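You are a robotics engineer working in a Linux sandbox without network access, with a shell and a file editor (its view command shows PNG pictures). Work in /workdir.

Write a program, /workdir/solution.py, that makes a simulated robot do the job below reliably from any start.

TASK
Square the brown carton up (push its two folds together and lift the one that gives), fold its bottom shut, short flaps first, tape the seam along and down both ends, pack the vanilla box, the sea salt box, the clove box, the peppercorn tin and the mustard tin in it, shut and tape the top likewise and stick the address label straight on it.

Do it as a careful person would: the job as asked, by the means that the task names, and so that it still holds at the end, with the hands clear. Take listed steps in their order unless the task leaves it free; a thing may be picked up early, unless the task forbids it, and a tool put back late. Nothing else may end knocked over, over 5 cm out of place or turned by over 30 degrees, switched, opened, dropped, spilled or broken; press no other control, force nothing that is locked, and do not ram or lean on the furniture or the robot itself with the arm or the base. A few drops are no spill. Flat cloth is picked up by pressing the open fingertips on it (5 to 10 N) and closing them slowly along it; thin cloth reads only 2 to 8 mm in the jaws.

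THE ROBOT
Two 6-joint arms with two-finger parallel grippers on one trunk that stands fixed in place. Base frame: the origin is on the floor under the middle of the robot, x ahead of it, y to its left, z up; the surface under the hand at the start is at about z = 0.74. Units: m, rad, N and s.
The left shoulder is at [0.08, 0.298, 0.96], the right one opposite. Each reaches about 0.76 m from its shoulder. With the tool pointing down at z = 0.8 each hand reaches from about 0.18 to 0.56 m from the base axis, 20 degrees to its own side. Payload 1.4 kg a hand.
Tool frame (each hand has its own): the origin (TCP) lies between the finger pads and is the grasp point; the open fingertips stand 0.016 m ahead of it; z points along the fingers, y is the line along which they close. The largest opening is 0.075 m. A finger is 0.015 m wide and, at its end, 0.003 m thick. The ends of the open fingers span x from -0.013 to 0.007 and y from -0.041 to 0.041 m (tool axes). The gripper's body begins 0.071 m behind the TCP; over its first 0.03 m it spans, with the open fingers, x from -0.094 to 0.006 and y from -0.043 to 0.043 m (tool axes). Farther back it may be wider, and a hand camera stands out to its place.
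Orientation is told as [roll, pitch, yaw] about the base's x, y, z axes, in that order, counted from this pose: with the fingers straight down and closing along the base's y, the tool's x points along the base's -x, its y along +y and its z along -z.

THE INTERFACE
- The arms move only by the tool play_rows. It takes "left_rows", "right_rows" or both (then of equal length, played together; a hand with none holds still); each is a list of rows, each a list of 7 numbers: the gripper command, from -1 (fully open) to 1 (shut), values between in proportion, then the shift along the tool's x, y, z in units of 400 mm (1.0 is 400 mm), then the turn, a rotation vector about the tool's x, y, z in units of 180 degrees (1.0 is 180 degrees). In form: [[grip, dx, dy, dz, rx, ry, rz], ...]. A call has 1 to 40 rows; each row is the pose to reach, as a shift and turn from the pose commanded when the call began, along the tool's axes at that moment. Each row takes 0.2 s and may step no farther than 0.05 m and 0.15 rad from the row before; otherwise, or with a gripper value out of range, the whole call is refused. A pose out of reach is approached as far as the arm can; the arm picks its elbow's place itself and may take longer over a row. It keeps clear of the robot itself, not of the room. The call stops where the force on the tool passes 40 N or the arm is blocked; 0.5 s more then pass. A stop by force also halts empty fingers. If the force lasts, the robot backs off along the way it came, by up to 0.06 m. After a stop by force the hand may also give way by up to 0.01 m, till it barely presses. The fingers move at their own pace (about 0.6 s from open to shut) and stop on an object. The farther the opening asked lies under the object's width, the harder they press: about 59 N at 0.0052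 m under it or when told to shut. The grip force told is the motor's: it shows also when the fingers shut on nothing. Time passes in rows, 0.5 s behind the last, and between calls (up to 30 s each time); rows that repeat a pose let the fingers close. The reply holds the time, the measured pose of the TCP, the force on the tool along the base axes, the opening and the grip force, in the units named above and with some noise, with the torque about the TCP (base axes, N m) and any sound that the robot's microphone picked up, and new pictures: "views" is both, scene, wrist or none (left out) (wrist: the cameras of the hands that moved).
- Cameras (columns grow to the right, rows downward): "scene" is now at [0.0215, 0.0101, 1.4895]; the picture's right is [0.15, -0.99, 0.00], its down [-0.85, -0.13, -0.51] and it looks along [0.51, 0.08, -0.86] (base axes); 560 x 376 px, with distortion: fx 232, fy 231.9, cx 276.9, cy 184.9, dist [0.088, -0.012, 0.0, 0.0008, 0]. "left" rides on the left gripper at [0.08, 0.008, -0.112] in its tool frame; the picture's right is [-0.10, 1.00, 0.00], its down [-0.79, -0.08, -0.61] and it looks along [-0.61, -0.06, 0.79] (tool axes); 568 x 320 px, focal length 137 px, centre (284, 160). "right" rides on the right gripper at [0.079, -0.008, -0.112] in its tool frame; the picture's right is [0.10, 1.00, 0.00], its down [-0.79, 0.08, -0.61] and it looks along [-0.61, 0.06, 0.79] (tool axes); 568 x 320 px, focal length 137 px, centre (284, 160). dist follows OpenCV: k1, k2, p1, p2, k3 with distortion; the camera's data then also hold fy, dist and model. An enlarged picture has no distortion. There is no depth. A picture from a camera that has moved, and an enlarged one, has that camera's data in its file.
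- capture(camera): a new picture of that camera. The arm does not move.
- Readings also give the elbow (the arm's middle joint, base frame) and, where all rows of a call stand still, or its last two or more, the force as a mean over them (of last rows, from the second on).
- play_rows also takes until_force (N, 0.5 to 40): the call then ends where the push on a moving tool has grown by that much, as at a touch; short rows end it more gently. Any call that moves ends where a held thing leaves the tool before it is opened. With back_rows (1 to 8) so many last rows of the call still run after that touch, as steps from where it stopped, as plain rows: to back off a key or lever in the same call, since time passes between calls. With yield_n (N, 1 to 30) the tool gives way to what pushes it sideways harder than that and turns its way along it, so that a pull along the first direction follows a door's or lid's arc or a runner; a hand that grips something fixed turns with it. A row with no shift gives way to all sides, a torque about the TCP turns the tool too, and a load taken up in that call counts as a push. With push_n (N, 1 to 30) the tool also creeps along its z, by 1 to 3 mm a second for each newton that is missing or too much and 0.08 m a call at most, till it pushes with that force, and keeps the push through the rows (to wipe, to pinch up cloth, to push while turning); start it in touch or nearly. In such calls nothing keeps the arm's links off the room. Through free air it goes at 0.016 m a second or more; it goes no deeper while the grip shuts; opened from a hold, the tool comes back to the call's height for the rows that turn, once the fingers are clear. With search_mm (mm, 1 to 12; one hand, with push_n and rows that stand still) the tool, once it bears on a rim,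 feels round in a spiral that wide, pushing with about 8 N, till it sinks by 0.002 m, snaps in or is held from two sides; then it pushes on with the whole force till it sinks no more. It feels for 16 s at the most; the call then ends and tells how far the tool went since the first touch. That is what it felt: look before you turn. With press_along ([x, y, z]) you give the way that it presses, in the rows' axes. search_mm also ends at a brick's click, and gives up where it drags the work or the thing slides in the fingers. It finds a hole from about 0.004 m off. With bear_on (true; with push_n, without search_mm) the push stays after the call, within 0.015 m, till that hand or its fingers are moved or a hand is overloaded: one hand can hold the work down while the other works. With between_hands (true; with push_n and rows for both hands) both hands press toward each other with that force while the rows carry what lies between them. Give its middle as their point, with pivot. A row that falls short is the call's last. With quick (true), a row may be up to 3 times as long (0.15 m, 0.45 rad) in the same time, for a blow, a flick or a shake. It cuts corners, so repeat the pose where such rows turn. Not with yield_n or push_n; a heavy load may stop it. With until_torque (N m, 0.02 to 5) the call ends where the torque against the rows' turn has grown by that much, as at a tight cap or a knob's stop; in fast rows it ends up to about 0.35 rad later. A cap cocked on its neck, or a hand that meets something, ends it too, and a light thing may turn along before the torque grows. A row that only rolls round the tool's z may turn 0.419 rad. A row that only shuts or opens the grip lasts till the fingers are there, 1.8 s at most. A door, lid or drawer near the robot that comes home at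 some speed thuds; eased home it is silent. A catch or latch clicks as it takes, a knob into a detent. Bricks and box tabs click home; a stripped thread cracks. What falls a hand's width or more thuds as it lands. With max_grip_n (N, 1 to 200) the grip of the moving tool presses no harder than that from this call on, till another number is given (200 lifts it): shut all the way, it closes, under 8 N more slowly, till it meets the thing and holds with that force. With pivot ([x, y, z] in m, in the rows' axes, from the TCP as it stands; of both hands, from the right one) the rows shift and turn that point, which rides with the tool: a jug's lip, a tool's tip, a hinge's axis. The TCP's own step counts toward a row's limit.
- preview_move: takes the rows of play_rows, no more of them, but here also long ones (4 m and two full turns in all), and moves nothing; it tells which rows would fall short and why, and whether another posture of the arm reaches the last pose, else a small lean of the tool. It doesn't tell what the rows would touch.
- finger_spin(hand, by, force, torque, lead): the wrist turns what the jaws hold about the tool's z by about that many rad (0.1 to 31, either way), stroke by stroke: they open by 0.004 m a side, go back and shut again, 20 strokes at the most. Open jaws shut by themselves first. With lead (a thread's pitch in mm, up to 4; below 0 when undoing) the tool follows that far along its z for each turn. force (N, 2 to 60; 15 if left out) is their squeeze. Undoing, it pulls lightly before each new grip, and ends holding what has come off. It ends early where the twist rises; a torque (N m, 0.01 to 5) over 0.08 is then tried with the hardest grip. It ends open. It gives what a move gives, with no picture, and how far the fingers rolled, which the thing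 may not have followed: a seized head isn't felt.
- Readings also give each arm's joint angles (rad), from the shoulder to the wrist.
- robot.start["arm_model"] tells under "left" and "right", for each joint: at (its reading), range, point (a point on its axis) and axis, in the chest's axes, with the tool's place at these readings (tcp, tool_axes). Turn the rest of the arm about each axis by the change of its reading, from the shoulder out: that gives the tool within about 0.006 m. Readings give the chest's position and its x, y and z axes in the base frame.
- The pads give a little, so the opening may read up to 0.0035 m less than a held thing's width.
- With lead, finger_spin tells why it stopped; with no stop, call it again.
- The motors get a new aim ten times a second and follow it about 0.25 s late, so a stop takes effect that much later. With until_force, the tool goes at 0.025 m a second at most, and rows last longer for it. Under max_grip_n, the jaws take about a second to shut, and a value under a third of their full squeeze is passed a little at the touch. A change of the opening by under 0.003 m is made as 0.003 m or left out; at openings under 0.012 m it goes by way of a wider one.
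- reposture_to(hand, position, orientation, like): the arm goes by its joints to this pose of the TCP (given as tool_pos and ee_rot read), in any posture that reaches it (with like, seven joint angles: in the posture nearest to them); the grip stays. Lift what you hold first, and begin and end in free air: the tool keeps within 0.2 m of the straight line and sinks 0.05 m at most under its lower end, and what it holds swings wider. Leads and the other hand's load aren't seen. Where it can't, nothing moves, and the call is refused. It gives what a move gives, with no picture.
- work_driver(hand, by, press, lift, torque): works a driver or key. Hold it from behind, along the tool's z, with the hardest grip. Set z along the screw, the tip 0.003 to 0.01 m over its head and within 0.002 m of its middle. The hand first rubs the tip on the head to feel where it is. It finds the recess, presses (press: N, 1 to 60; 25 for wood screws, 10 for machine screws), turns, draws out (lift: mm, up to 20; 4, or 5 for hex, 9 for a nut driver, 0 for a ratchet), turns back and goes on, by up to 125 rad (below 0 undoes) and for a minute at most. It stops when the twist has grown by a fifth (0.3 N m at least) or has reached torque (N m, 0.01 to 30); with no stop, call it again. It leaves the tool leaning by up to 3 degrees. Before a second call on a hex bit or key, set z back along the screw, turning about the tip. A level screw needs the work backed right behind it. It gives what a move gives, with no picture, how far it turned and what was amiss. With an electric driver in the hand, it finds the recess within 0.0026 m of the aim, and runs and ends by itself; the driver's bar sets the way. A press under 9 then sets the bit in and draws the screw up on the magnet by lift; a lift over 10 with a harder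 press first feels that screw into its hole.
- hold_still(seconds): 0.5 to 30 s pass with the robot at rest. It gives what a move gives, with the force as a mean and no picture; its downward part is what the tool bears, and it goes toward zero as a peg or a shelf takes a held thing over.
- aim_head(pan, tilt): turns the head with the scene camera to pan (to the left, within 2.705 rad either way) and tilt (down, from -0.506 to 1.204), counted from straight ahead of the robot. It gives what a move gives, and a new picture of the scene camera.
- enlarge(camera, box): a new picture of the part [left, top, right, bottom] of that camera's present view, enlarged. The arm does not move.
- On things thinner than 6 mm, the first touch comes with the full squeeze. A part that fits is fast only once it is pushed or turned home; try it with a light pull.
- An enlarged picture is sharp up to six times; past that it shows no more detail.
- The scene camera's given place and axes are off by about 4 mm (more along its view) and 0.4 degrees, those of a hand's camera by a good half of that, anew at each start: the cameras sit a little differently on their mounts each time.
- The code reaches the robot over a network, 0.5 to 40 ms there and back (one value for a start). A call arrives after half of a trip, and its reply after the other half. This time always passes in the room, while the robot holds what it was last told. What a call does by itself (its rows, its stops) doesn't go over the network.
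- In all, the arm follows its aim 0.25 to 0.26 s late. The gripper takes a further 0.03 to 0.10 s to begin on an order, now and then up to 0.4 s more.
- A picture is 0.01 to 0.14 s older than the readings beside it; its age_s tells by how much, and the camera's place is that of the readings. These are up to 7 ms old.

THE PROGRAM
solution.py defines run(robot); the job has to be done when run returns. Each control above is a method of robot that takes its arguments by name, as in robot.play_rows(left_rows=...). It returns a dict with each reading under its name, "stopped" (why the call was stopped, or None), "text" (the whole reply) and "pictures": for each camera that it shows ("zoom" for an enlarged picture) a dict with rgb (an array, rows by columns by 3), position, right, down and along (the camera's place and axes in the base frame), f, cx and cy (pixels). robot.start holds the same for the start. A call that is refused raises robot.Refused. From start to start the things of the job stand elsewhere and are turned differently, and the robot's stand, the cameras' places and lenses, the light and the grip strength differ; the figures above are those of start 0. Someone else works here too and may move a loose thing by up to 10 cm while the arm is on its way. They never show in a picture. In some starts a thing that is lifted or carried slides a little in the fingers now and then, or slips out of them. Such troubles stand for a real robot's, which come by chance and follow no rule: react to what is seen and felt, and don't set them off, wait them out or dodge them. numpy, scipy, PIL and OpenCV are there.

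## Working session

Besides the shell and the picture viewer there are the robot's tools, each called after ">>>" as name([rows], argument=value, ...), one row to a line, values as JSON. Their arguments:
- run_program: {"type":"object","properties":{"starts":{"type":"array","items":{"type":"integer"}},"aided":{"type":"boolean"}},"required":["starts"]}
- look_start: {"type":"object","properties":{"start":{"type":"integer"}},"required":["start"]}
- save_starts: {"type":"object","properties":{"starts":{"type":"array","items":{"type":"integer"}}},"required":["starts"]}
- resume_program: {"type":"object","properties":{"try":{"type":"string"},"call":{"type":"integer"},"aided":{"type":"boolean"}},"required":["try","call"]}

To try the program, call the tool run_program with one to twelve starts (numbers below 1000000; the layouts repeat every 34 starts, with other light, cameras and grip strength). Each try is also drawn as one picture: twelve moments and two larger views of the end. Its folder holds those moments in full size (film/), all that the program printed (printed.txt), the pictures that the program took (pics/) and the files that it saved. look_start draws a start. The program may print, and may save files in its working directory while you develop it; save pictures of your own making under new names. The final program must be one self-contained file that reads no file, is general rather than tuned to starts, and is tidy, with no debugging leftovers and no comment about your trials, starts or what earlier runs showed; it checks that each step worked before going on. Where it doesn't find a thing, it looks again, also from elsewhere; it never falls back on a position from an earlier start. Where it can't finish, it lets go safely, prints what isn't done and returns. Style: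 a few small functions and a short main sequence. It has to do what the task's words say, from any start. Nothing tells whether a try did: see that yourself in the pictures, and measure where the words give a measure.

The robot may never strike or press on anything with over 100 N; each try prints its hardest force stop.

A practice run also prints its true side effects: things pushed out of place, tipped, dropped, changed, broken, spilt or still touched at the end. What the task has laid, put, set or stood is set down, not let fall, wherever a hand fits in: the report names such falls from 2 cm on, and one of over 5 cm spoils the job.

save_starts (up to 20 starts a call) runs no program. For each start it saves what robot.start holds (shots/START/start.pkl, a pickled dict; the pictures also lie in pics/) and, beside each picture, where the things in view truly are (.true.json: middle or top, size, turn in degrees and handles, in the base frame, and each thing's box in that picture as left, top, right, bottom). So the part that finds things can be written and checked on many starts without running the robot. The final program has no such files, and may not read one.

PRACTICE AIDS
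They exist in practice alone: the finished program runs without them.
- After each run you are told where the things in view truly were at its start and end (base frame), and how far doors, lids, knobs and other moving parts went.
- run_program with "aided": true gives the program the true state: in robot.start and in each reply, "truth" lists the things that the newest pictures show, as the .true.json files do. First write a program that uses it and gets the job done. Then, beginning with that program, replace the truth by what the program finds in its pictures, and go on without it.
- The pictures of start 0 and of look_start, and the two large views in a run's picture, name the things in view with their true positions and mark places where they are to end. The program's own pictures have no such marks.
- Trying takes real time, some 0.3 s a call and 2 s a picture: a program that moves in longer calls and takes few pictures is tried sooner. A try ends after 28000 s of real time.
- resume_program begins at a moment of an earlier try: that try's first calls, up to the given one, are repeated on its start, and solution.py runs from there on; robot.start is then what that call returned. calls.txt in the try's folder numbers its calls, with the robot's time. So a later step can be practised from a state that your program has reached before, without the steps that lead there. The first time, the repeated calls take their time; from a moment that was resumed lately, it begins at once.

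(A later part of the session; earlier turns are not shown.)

```bash
cd /workdir && grep -E '^#(235|276) ' runs/068_start146/replies.txt | grep -oP 'right hand out of reach.*' | cut -c1-400; sed -n '/#22[0-9] .*hold_flaps/,$p' runs/068_start146/log.txt | grep -vE 'carton \[|heard' | cut -c1-170 | awk 'NR<22'; grep -E '^#(23[2-6]) ' runs/068_start146/moves.txt | cut -c1-175; echo ....; grep -E '^ *#(4[5-7][0-9]|6[2-4][0-9]) ' runs/068_start146/log.txt | grep -vE 'heard' | cut -c1-200 | head -50
```

```text
right hand out of reach, approached as far as the arm can: row 21 (row 21: the arm would meet the other arm; short by 0.015 m and 0.052 rad) | right joints allow a turn about the tool's z of: [2.443, -1.396] | the left forearm leant on something, up to 4 N | chest position: [-0.0002, 0.0001, 0.9599] | chest axes: [[1.0, 0.0, 0.0002], [0.0, 1.0, 0.0], [-0.0002, 0.0, 1.0]] | head pan, tilt: [0.0, 1.
right hand out of reach, approached as far as the arm can: row 21 (row 21: the arm would meet the other arm; short by 0.014 m and 0.052 rad) | right joints allow a turn about the tool's z of: [2.443, -1.396] | the left forearm leant on something, up to 5 N | chest position: [-0.0002, 0.0001, 0.9599] | chest axes: [[1.0, 0.0, 0.0002], [0.0, 1.0, 0.0001], [-0.0002, -0.0001, 1.0]] | head pan, tilt: [
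#232 620s 14 rows L[0.497 0.125 0.948] e[3 4 3] w20 R[0.503 0.047 0.93 ] e[ 0 -2 -2] w22 F[-1 -1  2] F[3 1 2] TRUE[0.491 0.063 0.866] y53.2 up-z tilt0 sh92.6 bot 90,91,90,93 t
#233 621s 2 rows L[0.493 0.119 0.944] e[-1 -2 -1] w20 R[0.503 0.046 0.93 ] e[ 0 -2 -2] w22 F[-6 -1 -1] F[3 0 3] TRUE[0.491 0.063 0.866] y53.2 up-z tilt0 sh92.6 bot 90,91,90,93
#234 623s 8 rows L[0.494 0.12  0.917] e[ 0 -1 -4] w20 R[0.503 0.047 0.929] e[ 0 -2 -2] w22 F[ 2  1 15] F[3 1 3] TRUE[0.491 0.063 0.866] y53.2 up-z tilt0 sh92.6 bot 90,91,90,93
#236 629s 6 rows L[0.494 0.121 0.917] e[ 0  0 -4] w20 R[0.401 0.116 0.941] e[0 0 0] w22 F[ 0  0 15] F[ 3 -4 -2] TRUE[0.491 0.063 0.866] y53.3 up-z tilt0 sh92.6 bot 90,91,90,93
....
   #455 1079s end spin TRUE[0.433 0.105 0.866] y-4.3 up-z tilt0 sh92.5 bot 90,91,90,93 top ?,-0,?,?
  #458 1084s carton [ 0.428  0.102 -4.273] sh87.6 high [89. 90. 90. 90.] met0.91  TRUE[0.433 0.105 0.866] y-4.4 up-z tilt0 sh92.5 bot 90,91,90,93 top ?,-0,?,?
  #458 1084s end steer TRUE[0.433 0.105 0.866] y-4.4 up-z tilt0 sh92.5 bot 90,91,90,93 top ?,-0,?,?
 #458 1084s roll_over False
  #459 1084s carton [ 0.428  0.102 -4.298] sh87.6 high [88. 90. 90. 90.] met0.90  TRUE[0.433 0.105 0.866] y-4.4 up-z tilt0 sh92.5 bot 90,91,90,93 top ?,-0,?,?
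  #459 1084s lift_to_site carton 90
   #463 1096s FAILED lift_to_site the right hand cannot reach [ 0.4   -0.006  0.941]
   #463 1096s end lift_to_site TRUE[0.434 0.102 0.867] y-3.4 up-z tilt0 sh92.5 bot 90,91,90,93 top ?,-0,?,0
  #463 1096s FAILED roll_over the right hand cannot reach [ 0.4   -0.006  0.941]
  #463 1096s end roll_over TRUE[0.434 0.102 0.867] y-3.4 up-z tilt0 sh92.5 bot 90,91,90,93 top ?,-0,?,0
 #463 1096s Trying again: the right hand cannot reach [ 0.4   -0.006  0.941]
 #463 1096s let_go False
  #468 1108s end let_go TRUE[0.434 0.103 0.866] y-3.5 up-z tilt0 sh92.5 bot 90,91,90,93 top ?,-0,?,?
 #468 1108s roll_over False
  #469 1108s carton [ 0.429  0.1   -3.443] sh87.8 high [87. 90. 90. 90.] met0.90  TRUE[0.434 0.103 0.866] y-3.5 up-z tilt0 sh92.5 bot 90,91,90,93 top ?,-0,?,?
  #469 1108s lift_to_site carton 90
   #473 1120s FAILED lift_to_site the right hand cannot reach [ 0.402 -0.007  0.941]
   #473 1120s end lift_to_site TRUE[0.435 0.101 0.867] y-2.7 up-z tilt1 sh92.5 bot 90,91,90,93 top ?,-0,?,0
  #473 1120s FAILED roll_over the right hand cannot reach [ 0.402 -0.007  0.941]
  #473 1120s end roll_over TRUE[0.435 0.101 0.867] y-2.7 up-z tilt1 sh92.5 bot 90,91,90,93 top ?,-0,?,0
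 #473 1120s Trying again: the right hand cannot reach [ 0.402 -0.007  0.941]
 #473 1120s let_go False
  #478 1131s end let_go TRUE[0.435 0.102 0.866] y-2.5 up-z tilt0 sh92.5 bot 90,91,90,93 top ?,-0,?,?
 #478 1131s roll_over False
  #479 1131s carton [ 0.43   0.099 -2.579] sh87.8 high [87. 90. 90. 90.] met0.87  TRUE[0.435 0.102 0.866] y-2.5 up-z tilt0 sh92.5 bot 90,91,90,93 top ?,-0,?,?
  #479 1131s lift_to_site carton 90
    #620 1515s carton [ 0.41   0.099 -4.692] sh92.6 high [ 0. 75. -0. 75.] met0.95  TRUE[0.416 0.102 0.792] y-4.8 up+z tilt0 sh92.6 bot ?,90,?,? top 0,80,-1,?
    #620 1515s spin [ 0.481  0.06  52.   ] .
     #626 1528s end spin TRUE[0.471 0.049 0.792] y41.6 up+z tilt0 sh92.6 bot 90,90,?,90 top 0,80,?,80
    #630 1535s carton [ 0.467  0.047 41.398] sh92.2 high [ 0. 75.  0. 75.] met0.93  TRUE[0.471 0.049 0.793] y41.6 up+z tilt0 sh92.6 bot ?,90,?,? top 0,80,-1,?
    #630 1535s spin [ 0.49   0.055 59.   ] .
     #636 1548s end spin TRUE[0.494 0.058 0.792] y58.1 up+z tilt0 sh92.5 bot 90,?,90,? top 1,80,1,80
    #639 1554s carton [ 0.492  0.057 58.253] sh92.3 high [ 1. 75.  1. 75.] met0.97  TRUE[0.495 0.058 0.792] y58.1 up+z tilt0 sh92.5 bot ?,90,?,? top 1,80,1,?
    #639 1554s end steer TRUE[0.495 0.058 0.792] y58.1 up+z tilt0 sh92.5 bot ?,90,?,? top 1,80,1,?
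   #639 1554s fold_in_turn .
    #639 1554s cover_short_flaps .
     #639 1554s FAILED cover_short_flaps the right hand cannot reach [0.475 0.03  0.902]
     #639 1554s end cover_short_flaps TRUE[0.495 0.058 0.792] y58.1 up+z tilt0 sh92.5 bot ?,90,?,? top 1,80,1,?
    #639 1554s FAILED fold_in_turn the right hand cannot reach [0.475 0.03  0.902]
    #639 1554s end fold_in_turn TRUE[0.495 0.058 0.792] y58.1 up+z tilt0 sh92.5 bot ?,90,?,? top 1,80,1,?
   #643 1564s carton [ 0.492  0.057 58.211] sh92.3 high [ 1. 75.  3. 75.] met0.97  TRUE[0.495 0.058 0.792] y58.1 up+z tilt0 sh92.5 bot ?,90,?,? top 1,80,1,?
   #643 1564s carton [ 0.492  0.057 58.212] sh92.3 high [ 1. 75.  2. 75.] met0.97  TRUE[0.495 0.058 0.792] y58.1 up+z tilt0 sh92.5 bot ?,90,?,? top 1,80,1,?
   #643 1564s carton [ 0.492  0.057 58.199] sh92.3 high [ 1. 75.  2. 75.] met0.97  TRUE[0.495 0.058 0.792] y58.1 up+z tilt0 sh92.5 bot ?,90,?,? top 1,80,1,?
   #643 1564s carton [ 0.492  0.057 58.208] sh92.4 high [ 1. 75. 13. 75.] met0.96  TRUE[0.495 0.058 0.792] y58.1 up+z tilt0 sh92.5 bot ?,90,?,? top 1,80,1,?
   #643 1564s carton [ 0.492  0.057 58.198] sh92.3 high [54. 75.  2. 75.] met0.62  TRUE[0.495 0.058 0.792] y58.1 up+z tilt0 sh92.5 bot ?,90,?,? top 1,80,1,?
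   #643 1564s carton [ 0.492  0.057 58.213] sh92.4 high [54. 75. 24. 75.] met0.61  TRUE[0.495 0.058 0.792] y58.1 up+z tilt0 sh92.5 bot ?,90,?,? top 1,80,1,?
   #643 1564s carton [ 0.492  0.057 58.2  ] sh92.4 high [54. 75. 54. 75.] met0.60  TRUE[0.495 0.058 0.792] y58.1 up+z tilt0 sh92.5 bot ?,90,?,? top 1,80,1,?
   #643 1564s FAILED fold_long_flaps the right hand cannot reach [0.475 0.03  0.902]
   #643 1564s end fold_long_flaps TRUE[0.495 0.058 0.792] y58.1 up+z tilt0 sh92.5 bot ?,90,?,? top 1,80,1,?
  #643 1564s FAILED shut_flaps the right hand cannot reach [0.475 0.03  0.902]
```

```bash
cd /workdir && sed -n 175,260p src/h_carton.py; cat src/i_flaps.py
```

```text
    """Waypoints on which two fingertips go to an end wall, go along with the carton and leave it.
    Their pads grip only while the fingers stand within 40 degrees of square to the wall."""
    hand.tip, t = vec(0.005, 0, 0.016), np.clip(np.linspace(-1 / 3, 4 / 3, 11), 0, 1)
    near, up = (0.035, 0.018) if bench.carton.standing else (0.022, 0.038)
    away = np.outer([1] + [0] * 9 + [1], (0, 0.02 * hand.sign, 0.012))
    places = middles + frames @ vec(-near, 0.1085 * hand.sign, up) + away
    g = grid((15, 30, *range(40, 81, 5)), (26, 32, 38), (26, 32, 38, 48, 58)[:3 + 2 * bench.carton.braced()], (0, 8))
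    axes = frames @ ry(-g[:, :1] - g[:, 3:] * (t - 0.5)) @ attitude(-90 * hand.sign, 90 - g[:, 1:2] - t ** 3 * (g[:, 2:3] - g[:, 1:2]), 180)
    score = rate(hand, np.broadcast_to(places, axes.shape[:-1]), axes, 0.05, bench.boxes(bench.carton)) - (((g - (55, 32, 32, 0)) / (50, 40, 16, 10)) ** 2).sum(1)
    return [way(p, R, push=-9 * hand.sign * frame @ Y) for p, R, frame in zip(places, axes[score.argmax()], frames)]


def lift_to_site(bench, after, angle):
    """Take the carton between both hands by its ends, turn its near side up by an angle and set it down as it is to be after."""
    carton, t = bench.carton, np.linspace(0, 1, 7)
    (start, F), end = carton.frame(), after.frame()[0]
    frames = np.array([F] * 2 + list(rz((1 - t) * carton.place[2]) @ ry(angle * t)) + [ry(angle)] * 2)
    lowest = ((np.vstack(carton.solids()).reshape(-1, 3) - start) @ F @ frames[2:-2, 2].T).min(0)
    middles = np.array([start] * 2 + [vec(*(start + k * (end - start))[:2], TABLE + 0.02 - z) for k, z in zip(t, lowest)] + [end] * 2)
    routes = {hand: lifting_route(bench, hand, middles, frames) for hand in bench.hands}
    bench.approach({hand: dict(route[0], opening=0.05) for hand, route in routes.items()})
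    bench.move({hand: [way(route[1]['p']), dict(route[1], rows=3)] for hand, route in routes.items()}, 0.05)
    if abs(np.linalg.norm(bench.left.pose()[0] - bench.right.pose()[0]) - 0.217) > 0.018:
        raise Failed('the hands did not get the carton between them')
    bench.move({hand: route[2:-2] for hand, route in routes.items()}, 0.1)
    before = carton.but(place=after.place)
    vars(carton).update(vars(after))
    bench.move({hand: [route[-2], way(push=route[-2]['push'] - Z, rows=2), way(push=np.zeros(3)), way(route[-1]['p'])] for hand, route in routes.items()}, 0.05)
    try:
        bench.see_carton()
    except Failed:
        vars(carton).update(vars(before))
        raise


def roll_over(bench, standing):
    """Turn the carton's near side up, so that it stands if it lay and lies if it stood."""
    carton = bench.see_carton()
    if (np.abs(carton.place - bench.site) > vec(0.025, 0.035, 10)).any():
        lift_to_site(bench, carton.but(place=bench.site), 0)
    if carton.standing != standing:
        low, high = (carton.low, carton.high) if carton.standing else (np.where(carton.high > 60, 90.0, 0.0), np.zeros(4))
        lift_to_site(bench, carton.but(place=bench.site, standing=standing, low=low, high=high, shear=90.0), 90)


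def spin(bench, goal, sides):
    """Turn the standing carton on the table between fingertips, at its ends or at its long sides, where the open right hand keeps it in line."""
    carton, routes = bench.carton, {}
    start, above = carton.place, 0.02 if carton.low.min() < 60 else 0.03
    for hand in bench.hands:
        hand.tip, points, lining = FINGERTIP, [], sides and hand is bench.right
        for t, gap in [(0, 0.025), *[(t, 0) for t in np.linspace(0, 1, 7)], (1, 0.025)]:
            place = start + t * (goal - start)
            (middle, F), yaw = carton.frame(place), place[2]
            out = hand.sign * F @ (X if sides else Y)
            if hand is bench.left:
                axes = attitude(-92 if sides else 0.9 * yaw - 90, 58)
            else:
                axes = attitude(yaw, 58) if sides else attitude(80 + 0.14 * yaw, 62, 0.35 * yaw)
            points.append(way(middle + out * ((WIDTH if sides else LENGTH) / 2 + BOARD + gap) + above * Z, axes, push=-(5 + 2 * sides) * out, opening=OPEN * lining))
        routes[hand] = suited(hand, points, OPEN * lining, bench.boxes(carton), [0] if lining else range(-20, 21, 10), range(-18, 13, 6))
    bench.approach({hand: route[0] for hand, route in routes.items()})
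    bench.move({hand: [way(route[1]['p']), dict(route[1], rows=3)] for hand, route in routes.items()}, 0.05)
    bench.move({hand: route[2:-1] for hand, route in routes.items()}, 0.08)
    carton.place = goal + vec(0, 0, (start - goal)[2] * (0 if sides else 0.2))
    bench.move({hand: [way(push=np.zeros(3)), way(route[-1]['p'])] for hand, route in routes.items()}, 0.05)


def steer(bench, goal):
    """Bring the standing carton to a place, and see it there."""
    for _ in range(6):
        now = bench.see_carton().place
        if (np.abs(now - goal) < vec(0.018, 0.018, 6)).all():
            return bench.carton
        sides = now[2] > (33 if goal[2] > 45 else 50)
        yaw = max(goal[2], 38) if sides else min(1.15 * goal[2] - 0.15 * now[2], 52)
        part = np.clip((yaw - now[2]) / (goal[2] - now[2]), 0, 1) if abs(goal[2] - now[2]) > 15 else 1
        spin(bench, vec(*(now + part * (goal - now))[:2], yaw), sides)
    raise Failed('the carton does not turn into place')


# ---------------------------------------------------------------- the flaps

FAR, LEFT, NEAR, RIGHT = range(4)


def short_wall(hand):
    return LEFT if hand.sign > 0 else RIGHT


def flap_angle(carton, wall, point):
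    """How far a high flap is bent in if a point lies on its outer face."""
    hinge, inward = carton.flap(wall, 0, 0.003, 0)
    return wrap(np.arctan2((point - hinge) @ inward, (point - hinge)[2]) / DEG - 60) + 60


def spread_flaps(bench, walls, depth, seconds):
    """Bend two opposite flaps outward, one with each hand."""
    carton, routes, F = bench.carton, {}, bench.carton.frame()[1]
    for hand, wall in zip(bench.hands, walls):
        hand.tip, short = vec(0, 0, 0.016), wall == short_wall(hand)
        axes, aside = (F @ attitude(0, 25), 0) if short else (F @ attitude(-90 * hand.sign, 45), 0.028 * hand.sign * F @ Y)
        inside = carton.flap(wall, carton.high[wall], -0.028)[0] + aside
        points = [way(inside + 0.035 * Z, axes), way(inside, axes)]
        for angle in np.linspace(carton.high[wall], -depth, 9):
            place, inward = carton.flap(wall, angle, -0.006)
            points.append(way(place + aside, axes, push=inward * np.clip(angle / 15, -3, 0)))
        freedom = (range(-30, 31, 15), (-10, 0, 10), carton.place[1]) if short else ((-10, 0, 10), (0, 4))
        routes[hand] = suited(hand, points, SHUT, fixtures(bench), *freedom)
    bench.approach({hand: dict(route[0], opening=SHUT) for hand, route in routes.items()})
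    bench.move({hand: route[1:] for hand, route in routes.items()}, 0.06)
    bench.wait(seconds)
    bench.move({hand: [way(point['p'], push=np.zeros(3)) for point in route[:2:-1] + route[:1]] for hand, route in routes.items()}, 0.1)
    carton.high[list(walls)] = 4 - 0.58 * depth


def spread_short_flaps(bench):
    """Bend the short flaps outward, to let the hand in."""
    steer(bench, bench.site)
    spread_flaps(bench, (LEFT, RIGHT), 62, 10)
    if bench.see_carton(flaps=12).high[[LEFT, RIGHT]].max() > -15:
        raise Failed('the short flaps did not stay spread')


def short_flap_route(bench, hand, depth):
    """Waypoints on which a hand folds its short flap: one in front of it, then twenty to the depth."""
    carton, wall, points = bench.carton, short_wall(hand), []
    hand.tip, first = vec(0, 0, 0.016), min(carton.high[wall], 70)
    for angle, off in [(first, 0.025), *[(angle, 0.004) for angle in np.linspace(first, depth, 20)]]:
        place, inward = carton.flap(wall, angle, off, 0.058)
        lean = np.interp(angle, [-30, 10, 90, 130, 150], [58, 45, 40, 32, 27])
        points.append(way(place, carton.frame()[1] @ attitude(-90 * hand.sign, lean), push=inward * np.clip(angle / 35, 0, 3.5)))
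    return suited(hand, points, 0.03, fixtures(bench), (-10, 0, 10), (0, 5))


def fold_short_flaps(bench, depth, seconds):
    """Bend both short flaps well past level and hold them there, so that they spring back to about level.
    If they catch on the ends of the long flaps, bend those outward."""
    carton = bench.carton
    if carton.braced():
        steer(bench, bench.site)
    else:
        roll_over(bench, True)
    routes = {hand: short_flap_route(bench, hand, depth) for hand in bench.hands}
    bent = lambda: vec(*(flap_angle(carton, short_wall(hand), hand.pose()[0]) for hand in routes))
    bench.approach({hand: dict(route[0], opening=0.03) for hand, route in routes.items()})
    bench.move({hand: route[1:13] for hand, route in routes.items()}, 0.08)
    if bent().min() < 22:
        carton.high[[LEFT, RIGHT]] += 0.6 * np.maximum(bent() - carton.high[[LEFT, RIGHT]] - 15, 0)
        bench.move({hand: [way(point['p'], point['R'], push=np.zeros(3)) for point in route[6::-2]] for hand, route in routes.items()}, 0.1)
        bench.see_carton(flaps=15)
        spread_flaps(bench, (FAR, NEAR), 24, 3)
        raise Failed('the short flaps caught on the long ones')
    bench.move({hand: route[13:-2] for hand, route in routes.items()}, 0.08)
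    bench.track({hand: route[-2:] + route[-1:] for hand, route in routes.items()}, 3.0)
    reached = bent().min()
    bench.wait(seconds)
    bench.move({hand: [way(point['p'], point['R'], push=np.zeros(3)) for point in route[:8:-2]] + [way(carton.at(0, 0.07 * hand.sign, 0.15))]
                for hand, route in routes.items()}, 0.1)
    carton.high[[LEFT, RIGHT]] = 0.63 * reached - 4
    if reached < depth - 20:
        raise Failed('the short flaps did not go in')


def see_long_flaps(bench):
    """Look how far the long flaps are bent in, whatever was last done to them."""
    _, left, _, right = bench.carton.high
    doubts = [vec(far, left, near, right) for far, near in ((0, 0), (15, 0), (15, 15), (54, 0), (54, 25), (54, 54))]
    return bench.see_carton(flaps=8, doubts=doubts).high[[FAR, NEAR]]


def long_flap_route(bench, hand):
    """Waypoints on which a hand folds its long flap: one in front of it, then one every 8.5 degrees from 5 to 90.
    It pushes level while the carton stands on its flaps, and well downward once it stands on its bottom."""
    carton, points, firm = bench.carton, [], bench.carton.low.min() > 60
    hand.tip, wall = FINGERTIP, FAR if hand is bench.left else NEAR
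    opening = SHUT if wall == FAR else OPEN
    for i, angle in enumerate([min(carton.high[wall], 0), *np.linspace(5, 90, 11)]):
        off = 0.03 if i == 0 else np.interp(angle, [0, 45, 90], [0.008, 0.004, 0.002]) if wall == FAR else 0.003
        place, inward = carton.flap(wall, angle, off, np.interp(angle, [0, 30, 90], [0.062, 0.064, 0.056]) + firm * (0.003 if wall == FAR else -0.005))
        push = 1.1 * carton.flap(wall, min(angle + 25, 90), 0)[1] if firm else inward * vec(1, 1, min(1, angle / 60))
        if wall == FAR:
            axes = attitude(-87, 59 + firm * np.interp(angle, [50, 90], [13, 0]))
        else:
            axes = carton.frame()[1] @ attitude(0, np.interp(angle, [10, 55], [48, 60]))
        points.append(way(place, axes, push=np.clip(angle / 4, 0, 5) * push, opening=opening))
    return suited(hand, points, opening, fixtures(bench), range(-12, 13, 6) if wall == FAR else [0], range(-10, 11, 5))


def pressed_shut(bench, hand, force):
    """Press a long flap down, and feel that it lies level."""
    bench.move({hand: way(push=-force * Z)})
    if hand.pose()[0][2] > bench.carton.at(0, 0, HEIGHT / 2 + 0.016)[2] or hand.lag() > 0.03:
        raise Failed('a long flap did not close')
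    bench.carton.high[FAR if hand is bench.left else NEAR] = 54


def fold_together(bench, routes):
    """Fold both long flaps at once, which does not push the carton sideways."""
    bench.approach({hand: route[0] for hand, route in routes.items()})
    bench.track({hand: route[1:] for hand, route in routes.items()}, give_up=0.03)
    bench.move({hand: way(push=-6.5 * Z) for hand in routes})


def cover_short_flaps(bench, routes):
    """Fold the far flap halfway while the open right hand keeps the short flaps down, and follow the carton if it slides.
    That hand goes down nearly upright to pass the near flap's edge, and then leans back from the left one."""
    (left, right), carton = bench.hands, bench.carton
    F, far = carton.frame()[1], routes[left]
    over = lambda z, lean, force=0, x=-0.032: way(carton.at(x, 0, 0.05 + z), F @ attitude(0, lean), push=-force * Z)
    plug = suited(right, [over(0.06, 14), over(0.018, 14), over(-0.012, 14, 5), over(-0.012, 14, 5), over(-0.012, 27, 5),
                          over(0.02, 27), over(0.04, 27), over(0.1, 27, x=-0.05)], OPEN, fixtures(bench), [0], (0, 3, 6))
    bench.approach({right: dict(plug[0], opening=OPEN), left: far[0]})
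    bench.move({right: plug[1]}, 0.06)
    bench.track({right: plug[2:5]}, 6.0, np.diag([0, 0, 1.0]))
    if right.pose()[0][2] > plug[4]['p'][2] + 0.011:
        raise Failed('the short flaps do not go down')
    bench.track({left: far[1:8]}, 6.0, np.diag([1.0, 1, 0]), 0.03)
    for _ in range(3):
        if left.pose()[0][2] > far[7]['p'][2] + 0.001:
            carton.place = carton.place - 0.008 * F @ X
            for point in plug + far + routes[right]:
                point['p'] = point['p'] - 0.008 * F @ X
            bench.move({left: way(far[7]['p'], push=left.push - F @ X), right: way(plug[4]['p'])})
    bench.move({left: way(left.pose()[0], push=F @ vec(-2.5, 0, -5))})
    bench.move({right: plug[5:] + [way(carton.at(-0.11, 0, 0.16), routes[right][0]['R']), routes[right][0]]}, 0.09)
    bench.settle(right)


def fold_in_turn(bench, routes):
    """Fold the far flap, and then the near one while the left hand holds the carton down."""
    (left, right), covered = bench.hands, bench.carton.high[FAR] > 40
    if covered:
        bench.approach({hand: route[0] for hand, route in routes.items()})
    else:
        cover_short_flaps(bench, routes)
    bench.track({left: routes[left][1 if covered else 8:]}, give_up=0.03)
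    pressed_shut(bench, left, 11)
    bench.track({right: routes[right][1:]}, give_up=0.03)


def fold_long_flaps(bench):
    """Fold both long flaps over the short ones, and hold them till their creases have set."""
    carton = steer(bench, bench.slant)
    routes = {hand: long_flap_route(bench, hand) for hand in bench.hands[::-1]}
    try:
        (fold_in_turn if carton.low.min() > 60 else fold_together)(bench, routes)
        for hand in routes:
            pressed_shut(bench, hand, 6.5)
        bench.wait(30)
    finally:
        bench.move({hand: [way(hand.pose()[0], push=np.zeros(3))] + [way(point['p']) for point in route[-2:5:-2] if point['p'][2] > hand.pose()[0][2]]
                    + [way(carton.at(0.07 * hand.sign, 0, 0.15))] for hand, route in routes.items()}, 0.1)
        angles = see_long_flaps(bench)
    if angles.min() < 35:
        raise Failed('the long flaps sprang open')


def shut_flaps(bench, depth, seconds):
    """Fold the short flaps, unless the long ones already stand over them, and then the long ones."""
    if bench.carton.high[[FAR, NEAR]].max() < 10:
        fold_short_flaps(bench, depth, seconds)
    fold_long_flaps(bench)
```

```bash
cd /workdir && grep -E '^ *#(3[0-9][0-9]|4[0-2][0-9]) ' runs/068_start149/log.txt | grep -vE 'heard|end (pick|lay|spin|take|lift)' | cut -c1-185 | head -70
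```

```text
  #303 725s carton [ 0.422  0.003 -6.398] sh87.7 high [88. 90. 90. 90.] met0.88  TRUE[0.42  0.004 0.866] y-6.2 up-z tilt0 sh92.4 bot 90,92,?,93 top ?,-0,?,0
  #303 725s spin [0.425 0.    0.96 ] .
  #312 743s carton [0.426 0.002 0.893] sh87.9 high [88. 90. 90. 90.] met0.88  TRUE[0.424 0.003 0.866] y1.2 up-z tilt0 sh92.4 bot 90,92,?,93 top ?,-0,?,0
  #312 743s end steer TRUE[0.424 0.003 0.866] y1.2 up-z tilt0 sh92.4 bot 90,92,?,93 top ?,-0,?,0
 #312 743s roll_over False
  #313 743s carton [0.426 0.002 0.89 ] sh87.9 high [87. 90. 90. 90.] met0.88  TRUE[0.424 0.003 0.866] y1.2 up-z tilt0 sh92.4 bot 90,92,?,93 top ?,-0,?,0
  #313 743s lift_to_site carton 90
   #322 772s carton [ 0.417 -0.004  0.537] sh87.6 high [87. 90. 90. 90.] met0.84  TRUE[0.415 0.001 0.818] y0.9 up-y tilt0 sh92.4 bot ?,91,?,92 top 1,-0,?,0
  #322 772s end roll_over TRUE[0.415 0.001 0.818] y0.9 up-y tilt0 sh92.4 bot ?,91,?,92 top 1,-0,?,0
 #322 772s roll_over True
  #323 772s carton [ 0.417 -0.004  0.486] sh87.6 high [87. 90. 90. 90.] met0.85  TRUE[0.415 0.001 0.818] y0.9 up-y tilt0 sh92.4 bot ?,91,?,92 top 1,-0,?,0
  #323 772s lift_to_site carton 90
   #332 801s carton [ 0.416  0.003 -2.062] sh92.3 high [1. 0. 0. 0.] met0.95  TRUE[0.415 0.005 0.792] y-1.9 up+z tilt0 sh92.4 bot ?,?,?,90 top 1,-0,1,0
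  #332 801s end roll_over TRUE[0.415 0.005 0.792] y-1.9 up+z tilt0 sh92.4 bot ?,?,?,90 top 1,-0,1,0
 #332 801s spread_short_flaps
  #332 801s steer [0.425 0.    0.   ]
   #333 801s carton [ 0.416  0.003 -2.1  ] sh92.4 high [1. 0. 0. 0.] met0.93  TRUE[0.415 0.005 0.792] y-1.9 up+z tilt0 sh92.4 bot ?,?,?,90 top 1,-0,1,0
   #333 801s end steer TRUE[0.415 0.005 0.792] y-1.9 up+z tilt0 sh92.4 bot ?,?,?,90 top 1,-0,1,0
  #333 801s spread_flaps . 62 10
   #339 824s end spread_flaps TRUE[0.412 0.007 0.793] y-2.7 up+z tilt0 sh92.4 bot ?,90,?,? top 1,-31,1,-28
  #342 828s carton [ 0.414  0.005 -2.889] sh92.3 high [  1. -30.   0. -28.] met0.93  TRUE[0.412 0.007 0.793] y-2.7 up+z tilt0 sh92.4 bot ?,?,?,90 top 1,-31,1,-28
  #342 828s end spread_short_flaps TRUE[0.412 0.007 0.793] y-2.7 up+z tilt0 sh92.4 bot ?,?,?,90 top 1,-31,1,-28
 #342 828s pack vanilla box
  #343 828s carton [ 0.414  0.005 -2.89 ] sh92.3 high [  0. -30.   0. -28.] met0.93  TRUE[0.412 0.007 0.793] y-2.7 up+z tilt0 sh92.4 bot ?,?,?,90 top 1,-31,1,-28
  #343 828s pick vanilla box/left .
   #346 837s sight True vani(7,-5,-0) met0.88
  #353 853s in_fingers False moved [0. 0. 0.] true [-9.918  0.223 -0.861]
  #355 859s lay vanilla box/left . 0.04 .
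  #357 863s end pack TRUE[0.412 0.007 0.793] y-2.7 up+z tilt0 sh92.4 bot ?,90,?,? top 1,-31,1,-28
 #357 863s pack sea salt box
  #359 866s carton [ 0.414  0.005 -2.92 ] sh92.3 high [  1. -30.   0. -28.] met0.93  TRUE[0.412 0.007 0.793] y-2.7 up+z tilt0 sh92.4 bot ?,?,?,90 top 1,-31,1,-28
  #359 866s pick sea salt box/left .
   #362 876s sight True sea (9,1,0) met0.67
  #369 892s in_fingers True moved [ 0.11  -6.132 -0.112] true [-12.442   4.455   3.449]
  #374 912s lay sea salt box/left . 0.054 .
  #376 917s end pack TRUE[0.356 0.017 0.793] y-2.2 up+z tilt0 sh92.4 bot 90,90,?,? top -6,-31,27,-28
 #376 917s pack clove box
  #378 920s carton [ 0.358  0.015 -2.571] sh92.3 high [ -6. -29.   0. -28.] met0.92  TRUE[0.356 0.017 0.793] y-2.3 up+z tilt0 sh92.4 bot ?,90,?,? top -6,-31,27,-28
  #378 920s spread_short_flaps
   #378 920s steer [0.425 0.    0.   ]
    #379 920s carton [ 0.358  0.015 -2.645] sh92.4 high [ -6. -29.   0. -28.] met0.94  TRUE[0.356 0.017 0.793] y-2.3 up+z tilt0 sh92.4 bot ?,90,?,? top -6,-31,27,-28
    #379 920s spin [0.425 0.    0.397] .
    #388 938s carton [0.424 0.001 0.255] sh92.3 high [ -6. -23.   0. -22.] met0.95  TRUE[0.422 0.004 0.793] y0.4 up+z tilt0 sh92.4 bot ?,?,?,90 top -6,-24,27,-22
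    #388 938s end steer TRUE[0.422 0.004 0.793] y0.4 up+z tilt0 sh92.4 bot ?,?,?,90 top -6,-24,27,-22
   #388 938s spread_flaps . 62 10
    #394 960s end spread_flaps TRUE[0.422 0.003 0.792] y0.4 up+z tilt0 sh92.4 bot ?,90,?,? top -6,-36,27,-31
   #397 964s carton [0.424 0.002 0.202] sh92.3 high [ -6. -35.   0. -32.] met0.95  TRUE[0.422 0.004 0.792] y0.4 up+z tilt0 sh92.4 bot ?,?,?,90 top ?,-36,27,-31
   #397 964s end spread_short_flaps TRUE[0.422 0.004 0.792] y0.4 up+z tilt0 sh92.4 bot ?,?,?,90 top ?,-36,27,-31
  #397 964s pick clove box/left .
   #400 969s sight True clov(6,-7,-0) met0.92
  #407 982s in_fingers True moved [-0.465 -3.039  2.27 ] true [-8.486 -4.102 -5.532]
  #409 987s lay clove box/left . 0.05 .
  #411 991s end pack TRUE[0.418 0.004 0.792] y-1.9 up+z tilt0 sh92.4 bot 90,?,?,90 top -6,-36,26,-31
 #411 991s pack peppercorn tin
  #413 994s carton [ 0.419  0.002 -2.063] sh92.3 high [ -6. -35.   0. -31.] met0.93  TRUE[0.418 0.004 0.793] y-1.8 up+z tilt0 sh92.4 bot ?,?,?,90 top -6,-36,26,-31
  #413 994s pick peppercorn tin/left .
   #416 1008s sight True pepp(5,3,0) met0.88
  #423 1025s in_fingers True moved [0.169 1.832 4.167] true [-5.796  8.711 -1.878]
  #429 1055s FAILED pack the peppercorn tin finds no room in the carton
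  #429 1055s end pack TRUE[0.379 0.009 0.793] y-8.0 up+z tilt0 sh92.5 bot 90,?,?,90 top -7,-36,69,-31
 #429 1055s Trying again: the peppercorn tin finds no room in the carton
 #429 1055s let_go False
```

```bash
cd /workdir && cat src/g_items.py
```

```text
# ---------------------------------------------------------------- the goods

class Grip:
    """How a hand holds one of the goods: the tool's axes and place in the frame of that thing."""

    def __init__(self, hand, thing, side, lean, back=0.0):
        self.hand, self.thing, self.side, self.width = hand, thing, side, thing.size[1 - side // 90]
        self.axes, self.place = attitude(side, lean), max(thing.size[2] - 0.008, 0.023) * Z - back * thing.size * rz(side)[:, 0]
        self.opening = min(OPEN, self.width + 0.03)

    def best(self, places, axes, opening, boxes, cost):
        """Of some paths of the tool, the best one: its score and its waypoints."""
        self.hand.tip = np.zeros(3)
        axes = np.broadcast_to(axes, places.shape + (3,))
        between = np.concatenate([places, (places[:, 1:] + places[:, :-1]) / 2], 1), np.concatenate([axes, axes[:, 1:]], 1)
        score = rate(self.hand, *between, opening, boxes) - cost
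        return score.max(), [way(p, R) for p, R in zip(places[score.argmax()], axes[score.argmax()])]

    def taking(self, boxes, slack=(0,)):
        """The way down to the thing and up with it; the jaws may meet it askew by the angles in slack."""
        thing = self.thing
        g = grid(range(0, 360, 15) if thing.round else (0, 180), [0] if thing.round else slack, slack)
        frames = rz(thing.place[2] + g[:, 0])
        axes = rz(g[:, 1]) @ frames @ turn(rz(self.side) @ X, g[:, 2] * DEG) @ self.axes
        down = thing.frame()[0] + frames @ self.place + 0.01 * np.abs(np.sin(g[:, 2:] * DEG)) * Z
        farther = inverse(self.hand.base, down + 0.015 * unit(down - self.hand.base), axes, self.hand.offset)[1]
        cost = ((g[:, 1:] / 16) ** 2).sum(1) + 50 * max(0, self.width - 0.054) + 10 * np.maximum(-farther, 0)
        return self.best(np.stack([down + 0.03 * Z - 0.04 * axes[..., 2], down, down + 0.05 * Z], 1), axes[:, None], self.opening, boxes, cost)

    def setting(self, spots, worth, boxes, toward):
        """The way down to one of some spots on the table, if possible with the thing's length toward a point."""
        g = grid(range(len(spots)), range(0, 360, 20))
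        spots, worth, frames = spots[g[:, 0].astype(int)], worth[g[:, 0].astype(int)], rz(g[:, 1])
        askew = wrap(g[:, 1] - np.arctan2(*(spots - toward).T[1::-1]) / DEG, 180) * (not self.thing.round)
        down = spots + frames @ self.place
        return self.best(np.stack([down + 0.05 * Z, down], 1), (frames @ self.axes)[:, None], self.width + 0.02, boxes, (askew / 50) ** 2 - worth)

    def stowing(self, carton, boxes):
        """The way down into the carton, over its floor to the thing's slot and down, and a first step back."""
        thing, height = self.thing, vec(1, 0.7, 0.4, 0.15, 0.055, 0.05, 0, 0.15)
        g = grid((-100, -90, -80, 80, 90, 100) if thing.round else (-90, 90), (-12, -6, 0, 6, 12), range(-18, 19, 6), (0, 15, 30))
        frames = carton.frame()[1] @ rx(g[:, 1]) @ ry(g[:, 2]) @ rz(g[:, 0])
        floor = np.array([carton.at(*xy, 0.006 - HEIGHT / 2) for xy in [thing.entry] * 5 + [thing.slot] * 3])
        middles = floor + ((np.abs(frames[:, 2]) @ thing.size / 2)[:, None] + 0.19 * height)[..., None] * Z
        frames = turn(unit(np.cross(floor[0] - self.hand.base, Z)), g[:, 3:] * height ** 2 * DEG) @ frames[:, None]
        places = middles + frames @ (self.place - thing.size[2] / 2 * Z)
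        boxes = [box for box in boxes if box[2] > TABLE + 0.012]
        return self.best(places, frames @ self.axes, self.width + 0.008, boxes, ((g[:, 1:3] / 25) ** 2).sum(1) + g[:, 3] / 200)

    def frame(self, p, R):
        """Where the thing is when the tool is at a pose."""
        return p - R @ self.axes.T @ self.place, R @ self.axes.T

    def holds(self):
        return abs(self.hand.width - self.width) < 0.007


def pick(bench, grip, points):
    """Take one of the goods, after a last look at where it stands."""
    hand, thing, before = grip.hand, grip.thing, grip.thing.place
    bench.approach({hand: dict(points[0], opening=grip.opening)})
    if not bench.sight(hand, thing):
        raise Failed('the %s is not where it was' % thing.name)
    shift, twist = vec(*(thing.place - before)[:2], 0), rz((thing.place - before)[2] * (not thing.round))
    above, down, up = (way(point['p'] + shift, twist @ point['R']) for point in points)
    bench.move({hand: [above, down]}, 0.08)
    if hand.lag() < 0.014:
        bench.move({hand: way(opening=SHUT, rows=6)}, max_grip_n=16)
    if not grip.holds() or hand.opening:
        bench.move({hand: [way(opening=grip.opening, rows=3), above]}, 0.1)
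        raise Failed('the hand did not get the %s' % thing.name)
    corners = grid(*[(-0.5, 0, 0.5)] * 3) * thing.size + thing.size[2] / 2 * Z
    hand.load = np.column_stack([(corners - grip.place) @ grip.axes, np.full(27, 0.002)])
    bench.held[hand] = grip
    bench.move({hand: up}, 0.1)


def lay(bench, grip, down, opening, back):
    """Set what a hand holds down at a waypoint, let go and draw back."""
    hand = grip.hand
    bench.move({hand: dict(down, push=-1.5 * Z)}, 0.07)
    if not grip.holds():
        raise Failed('the %s slipped from the hand' % grip.thing.name)
    origin, R = grip.frame(*hand.pose())
    grip.thing.place = vec(*origin[:2], np.arctan2(R[1, 0], R[0, 0]) / DEG)
    hand.load = np.zeros((0, 4))
    del bench.held[hand]
    bench.move({hand: [way(opening=opening, push=np.zeros(3), rows=4)] + back}, 0.12)


def free_spots(bench, hand, thing, zone):
    """Places on the table for a thing, clear of the others and handy for packing, and what each is worth."""
    spots = grid(np.arange(0.22, 0.7, 0.02), np.arange(-0.2, 0.7, 0.02), [TABLE])
    radius = 0.006 + 0.42 * np.linalg.norm(thing.size[:2])
    apart = lambda boxes: np.min([distance(spots + 0.005 * Z, box) for box in boxes], 0) - radius
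    room, reach = apart(bench.boxes(thing)[1:]), np.linalg.norm((spots - bench.left.base)[:, :2], axis=1)
    worth = 30 * np.minimum(room, 0.045) - 60 * np.clip(0.02 - apart(zone), 0, 0.1) - 15 * np.maximum(np.abs(reach - 0.34) - 0.08, 0) - 1.35
    worth -= 25 * np.maximum(0.33 - spots[:, 0], 0)
    good = (room > 0.012) & (bench.inside(spots) > radius + 0.01) & (np.linalg.norm((spots - hand.base)[:, :2], axis=1) < 0.68)
    best = np.flatnonzero(good)[np.argsort(-worth[good])[:60:3]]
    return spots[best], worth[best]


def shift(bench, thing, zone):
    """Move one of the goods to a better place on the table, out of a zone."""
    boxes, plans = bench.boxes(thing), []
    for hand in bench.hands:
        spots, worth = free_spots(bench, hand, thing, zone)
        for side, lean, back in itertools.product((0, 90) if 0.055 < thing.size[0] < 0.07 else [0], (0, 10, 20, 30, 40, 50, 55, 60, -40), (0, -0.15) if thing.round else (0, 0.3, -0.3)):
            grip = Grip(hand, thing, side, lean, back)
            score, taking = grip.taking(boxes, range(-30, 31, 10))
            if len(spots) and score > max([-15] + [plan[0] - 3 for plan in plans]):
                more, setting = grip.setting(spots, worth, boxes, bench.left.base)
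                plans.append((score + more - abs(lean) / 100 - 3 * abs(back) - thing.round * abs(back) * 10, grip, taking, setting))
    score, grip, taking, setting = max(plans, key=lambda plan: plan[0], default=(-99,) * 4)
    if score < -20:
        raise Failed('no hand can move the ' + thing.name)
    if np.linalg.norm(setting[1]['p'] - taking[1]['p']) < 0.015:
        return
    bench.park(bench.hands[grip.hand is bench.left], wide=True)
    pick(bench, grip, taking)
    bench.approach({grip.hand: setting[0]}, boxes)
    lay(bench, grip, setting[1], grip.width + 0.02, setting[:1])


def plan_packing(bench, thing, carton):
    """The best grip that takes a thing from the table into a carton: how far it falls short of the ideal, the grip and the way to the thing."""
    boxes, plans = bench.boxes(thing, bench.carton) + carton.boxes(), []
    for lean in (-20, -10, 0, 5, 10, 15, 20, 30, 40, 50):
        grip = Grip(bench.left, thing, 0, lean)
        plans.append((grip.stowing(carton, carton.boxes())[0], grip, *grip.taking(boxes)))
    ideal = max(plan[0] for plan in plans) + 1.5
    return min(((ideal - stowing - min(score, 1.5), grip, taking) for stowing, grip, score, taking in plans), key=lambda plan: plan[0])


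def make_room(bench, zone):
    """Move the goods that stand in a zone, or where they could not be packed from."""
    ready = bench.carton.but(place=bench.site, shear=90.0, standing=True, low=np.full(4, 90.0), high=vec(0, -30, 0, -30))
    for thing in sorted(bench.items, key=lambda thing: -thing.place[1]):
        for _ in range(2):
            near = min(distance(thing.solids()[0], box).min() for box in zone) < 0.005
            if not near and plan_packing(bench, thing, ready)[0] < 1.0:
                break
            insist(bench, shift, thing, zone)


def in_fingers(bench, grip):
    """Correct a grip by how the thing shows between the fingers."""
    def slid(numbers):
        other = copy.copy(grip)
        other.axes, other.place = grip.axes @ ry(numbers[2]), grip.place + grip.axes @ vec(numbers[0], 0, numbers[1])
        return other

    def model(numbers):
        origin, R = slid(numbers).frame(*grip.hand.pose())
        return [(view, [origin + form(box) @ R.T for form, box in grip.thing.parts])]

    view = bench.glance(grip.hand)
    image = view.closed(grip.thing.colour(view).astype(np.float32), grip.hand.pose()[0], 0.008)
    numbers, met = match(model, [image], np.zeros(3), vec(0.006, 0.004, 6), (0.014, 0.01, 0.006, 0.004, 0.004))
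    return slid(numbers) if met[0] > 0.5 else grip


def stow(bench, grip, path):
    """Lower what a hand holds into its slot or, where it lands on something there, a little beside it."""
    hand = grip.hand
    for aside in 0.012 * np.array([0 * X, -Y, Y, -X, X]):
        points = [way(point['p'] + aside, point['R']) for point in path]
        bench.move({hand: points[1:6]}, 0.07)
        if hand.pose()[0][2] < points[5]['p'][2] + 0.012:
            bench.settle(hand)
            return lay(bench, grip, points[6], grip.width + 0.008, points[7:] + points[2::-1])
    bench.move({hand: points[2::-1]}, 0.07)
    raise Failed('the %s finds no room in the carton' % grip.thing.name)


def pack(bench, thing):
    """Put one of the goods into the open carton."""
    if thing in bench.packed:
        return
    carton = bench.see_carton()
    if (np.abs(carton.place - bench.site) > vec(0.04, 0.05, 14)).any():
        spread_short_flaps(bench)
    if plan_packing(bench, thing, carton)[0] > 1.6:
        shift(bench, thing, [site_zone(bench)])
    shortfall, grip, taking = plan_packing(bench, thing, carton)
    if shortfall > 10:
        raise Failed('no grip takes the %s into the carton' % thing.name)
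    boxes = bench.boxes(thing)
    pick(bench, grip, taking)
    bench.approach({grip.hand: grip.stowing(carton, boxes)[1][0]}, boxes)
    grip = bench.held[grip.hand] = in_fingers(bench, grip)
    stow(bench, grip, grip.stowing(carton, boxes)[1])
    bench.packed.append(thing)
```

```bash
cd /workdir && grep -E '^#(35[3-7]|36[3-9]|37[0-6]|42[2-9]) ' runs/068_start149/moves.txt | sed -E 's/ R\[[^]]*\] e\[[^]]*\] w[0-9]+//; s/\] F\[[^]]*\] TRUE/] TRUE/' | cut -c1-165; grep calibrated runs/068_start149/log.txt; grep -h in_fingers runs/068*/log.txt | awk '{$1=$1};1' | cut -c1-100 | awk 'NR%2'; sed -n '/^def items/,/^def tape_gun/p' src/d_things.py
```

```text
#354 858s 17 rows L[0.456 0.037 0.788] e[ 0  1 -2] w32 F[ 0 -1  0] TRUE[0.412 0.007 0.793] y-2.6 up+z tilt0 sh92.4 bot 90,90,90,90 top 1,-31,?,?
#355 859s 2 rows L[0.456 0.035 0.788] e[-1  0 -2] w32 F[-3  3 -1] TRUE[0.412 0.007 0.793] y-2.6 up+z tilt0 sh92.4 bot 90,90,90,90 top 1,-31,?,?
#356 860s 1 rows L[0.455 0.034 0.779] e[-1 -2 -1] w32 F[ 2 -3  0] TRUE[0.412 0.007 0.793] y-2.6 up+z tilt0 sh92.4 bot 90,90,90,90 top 1,-31,?,?
#357 863s 15 rows L[0.441 0.027 0.971] e[-1 -4  1] w40 F[ 2 -2  0] TRUE[0.412 0.007 0.793] y-2.7 up+z tilt0 sh92.4 bot ?,90,?,? top 1,-31,1,-28
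#363 878s 6 rows L[0.575 0.355 0.77 ] e[ 0 -2 -2] w75 F[0 0 2] TRUE[0.412 0.007 0.793] y-2.7 up+z tilt0 sh92.4 bot 90,90,?,? top ?,-31,1,-28
#364 882s 6 rows L[0.574 0.355 0.767] e[-1 -2 -5] w46 F[0 1 1] TRUE[0.412 0.007 0.793] y-2.7 up+z tilt0 sh92.4 bot 90,90,?,? top ?,-31,1,-28
#365 883s 3 rows L[0.57  0.355 0.809] e[ -5  -3 -13] w46 F[ 1  0 -4] TRUE[0.412 0.007 0.793] y-2.7 up+z tilt0 sh92.4 bot ?,90,?,? top 1,-31,1,-28
#367 891s 30 rows L[0.389 0.052 0.958] e[ -5  -2 -10] w46 F[ 4 -4 -1] TRUE[0.412 0.007 0.793] y-2.7 up+z tilt0 sh92.4 bot ?,90,90,? top 1,-31,1,-28
#368 892s 2 rows L[0.393 0.054 0.967] e[-1  0 -1] w46 F[-2  2 -3] TRUE[0.412 0.007 0.793] y-2.7 up+z tilt0 sh92.4 bot ?,90,90,? top 1,-31,1,-28
#370 897s 17 rows L[0.425 0.05  0.841] e[ 41 -20  49] w46 F[ 9 -6 15] TRUE[0.371 0.002 0.792] y-2.8 up+z tilt0 sh92.4 bot 90,90,90,? top -19,-31,70,?
#371 902s 22 rows L[0.404 0.046 0.805] e[ 20 -13  13] w46 F[ 6 -7  1] TRUE[0.366 0.008 0.792] y-1.6 up+z tilt0 sh92.4 bot 90,90,90,? top -4,-31,35,?
#372 906s 22 rows L[0.405 0.07  0.805] e[ 21 -13  13] w46 F[ 4 -5  1] TRUE[0.366 0.017 0.793] y-3.5 up+z tilt0 sh92.4 bot 90,90,90,? top -3,-31,30,?
#373 912s 22 rows L[0.389 0.062 0.803] e[17 -9 11] w46 F[ 3 -3  2] TRUE[0.362 0.017 0.792] y-2.2 up+z tilt0 sh92.4 bot 90,90,90,? top -6,-31,27,?
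#374 912s 2 rows L[0.38  0.067 0.802] e[ 8 -4 11] w46 F[ 2 -1  5] TRUE[0.362 0.017 0.792] y-2.2 up+z tilt0 sh92.4 bot 90,90,90,? top -6,-31,27,?
#375 913s 1 rows L[0.379 0.068 0.802] e[ 7 -3 19] w46 F[ 3 -2  9] TRUE[0.362 0.017 0.792] y-2.2 up+z tilt0 sh92.4 bot 90,90,90,? top -6,-31,27,?
#376 917s 15 rows L[0.377 0.059 0.963] e[-4  0 -6] w54 F[0 1 0] TRUE[0.356 0.017 0.793] y-2.2 up+z tilt0 sh92.4 bot 90,90,?,? top -6,-31,27,-28
#422 1025s 2 rows L[ 0.394 -0.039  0.973] e[ 0  2 -2] w52 F[-2  1 -1] TRUE[0.418 0.004 0.793] y-1.9 up+z tilt0 sh92.4 bot ?,?,90,90 top -6,-36,26,-31
#424 1030s 19 rows L[ 0.412 -0.076  0.816] e[27 -5 23] w51 F[-2  6  7] TRUE[ 0.403 -0.003  0.792] y-8.5 up+z tilt0 sh92.4 bot 90,?,90,90 top -6,?,127,-31
#425 1036s 23 rows L[ 0.41  -0.091  0.819] e[25 -8 26] w51 F[-2  7  7] TRUE[ 0.386 -0.017  0.801] y-15.6 up+z tilt6 sh92.4 bot 90,?,90,90 top -14,?,109,-31
#426 1041s 24 rows L[ 0.413 -0.062  0.822] e[28 -3 29] w51 F[0 4 6] TRUE[ 0.38  -0.001  0.805] y-13.8 up+z tilt10 sh92.4 bot 90,?,90,90 top -10,?,107,-31
#427 1046s 23 rows L[ 0.4   -0.074  0.82 ] e[27 -3 27] w51 F[-3  7  8] TRUE[ 0.37  -0.015  0.802] y-11.8 up+z tilt8 sh92.4 bot 90,?,90,90 top -10,?,109,-31
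#428 1052s 24 rows L[ 0.427 -0.072  0.825] e[30 -1 33] w51 F[ 3  4 10] TRUE[ 0.384 -0.015  0.812] y-9.2 up+z tilt16 sh92.5 bot 90,?,90,90 top -10,?,107,-31
#429 1055s 16 rows L[ 0.409 -0.039  0.963] e[  3   3 -11] w51 F[ 4 -4 -1] TRUE[0.379 0.009 0.793] y-8.0 up+z tilt0 sh92.5 bot 90,?,?,90 top -7,-36,69,-31
 #37 73s calibrated cart [ 0.481  0.021 -0.131] tape(2,3,0) addr(-1,2,-0) vani(3,0,-0) sea (3,-0,-1) clov(1,-1,-1) pepp(2,1,0) must(3,0,0) [ 0.5 -0.5 -0.4 -2.9  2.6 -2.5] [-0.3 -0.1 -0.7  1.9 -0.4 -3.3]
#529 1263s in_fingers True moved [ 0.847 0.985 -2.333] true [3.674 1.536 0.532]
#561 1337s in_fingers True moved [ 0.475 0.609 -2.156] true [ 3.398 1.472 -0.681]
#591 1423s in_fingers True moved [ 2.072 4.206 -4.547] true [3.163 2.268 0.468]
#369 892s in_fingers True moved [ 0.11 -6.132 -0.112] true [-12.442 4.455 3.449]
#423 1025s in_fingers True moved [0.169 1.832 4.167] true [-5.796 8.711 -1.878]
#524 1291s in_fingers True moved [-0.016 -1.983 1.717] true [-7.906 0.505 -5.129]
#633 1561s in_fingers True moved [ 0.024 -2.786 1.639] true [-6.005 1.866 -5.503]
#345 869s in_fingers True moved [ 0.865 -1.23 -4.307] true [ 0.344 -2.238 0.994]
#377 948s in_fingers True moved [-0.278 -1.489 -5.488] true [-1.47 -5.457 -2.964]
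#310 797s in_fingers True moved [ 2.244 2.604 -6.404] true [ 7.777 2.302 -6.89 ]
#341 865s in_fingers True moved [ 0.902 0.955 -4.357] true [ 7.386 4.311 -5.192]
#372 951s in_fingers True moved [-0.037 1.502 0.216] true [5.588 1.344 0.737]
#359 894s in_fingers True moved [ 0.952 0.608 -2.561] true [-5.526 1.262 0.415]
#390 966s in_fingers True moved [-0.088 -1.412 -5.049] true [-6.904 -5.824 -7.685]
#306 789s in_fingers True moved [-0.877 2.313 1.455] true [0.934 1.421 1.988]
#336 857s in_fingers True moved [ 0.233 1.441 -1.097] true [ 3.284 -0.835 -0.634]
#367 942s in_fingers True moved [ 0.146 -3.534 -1.662] true [ 0.397 -5.052 0.85 ]
#308 800s in_fingers True moved [-0.121 -3.134 -4.174] true [ 4.337 -0.629 -3.425]
#339 868s in_fingers True moved [ 0.244 3.864 -2.014] true [ 4.555 5.301 -4.464]
#314 787s in_fingers True moved [ 1.205 6.047 -1.717] true [ 1.721 6.142 -3.422]
#345 862s in_fingers True moved [ 0.252 -1.106 -1.553] true [-0.364 -0.85 -0.416]
#376 945s in_fingers True moved [ 0.303 0.874 -1.317] true [-1.18 3.084 1.055]
#321 835s in_fingers True moved [-0.421 0.436 1.978] true [-1.69 3.949 5.852]
#370 939s in_fingers True moved [ 0.376 4.695 -3.397] true [ 1.167 10.644 -3.571]
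#274 714s in_fingers True moved [-0.477 -3.824 0.825] true [-2.562 -6.716 0.625]
#305 779s in_fingers True moved [ 0.806 0.74 -3.765] true [-0.905 -3.108 -4.368]
#336 857s in_fingers True moved [-0.018 -5.54 -0.104] true [-1.316 -4.919 1.418]
def items():
    return [item('vanilla box', prism, (0.115, 0.032, 0.026), pale, (0.032, 0.028), (0.044, 0.034)),
            item('sea salt box', prism, (0.066, 0.046, 0.04), lambda view: view.colour(213, 25, 0.35), (-0.018, 0.045), (-0.033, 0.06)),
            item('clove box', prism, (0.06, 0.042, 0.036), lambda view: view.colour(4, 14, 0.35), (0.028, -0.06), (0.036, -0.069)),
            item('peppercorn tin', drum, (0.053, 0.053, 0.04), lambda view: view.colour(115, 45, 0.2), (-0.024, -0.045), (-0.033, -0.073)),
            item('mustard tin', drum, (0.053, 0.053, 0.04), lambda view: view.colour(51, 11, 0.42), (-0.015, -0.013), (-0.015, -0.013))]


def tape_gun():
```

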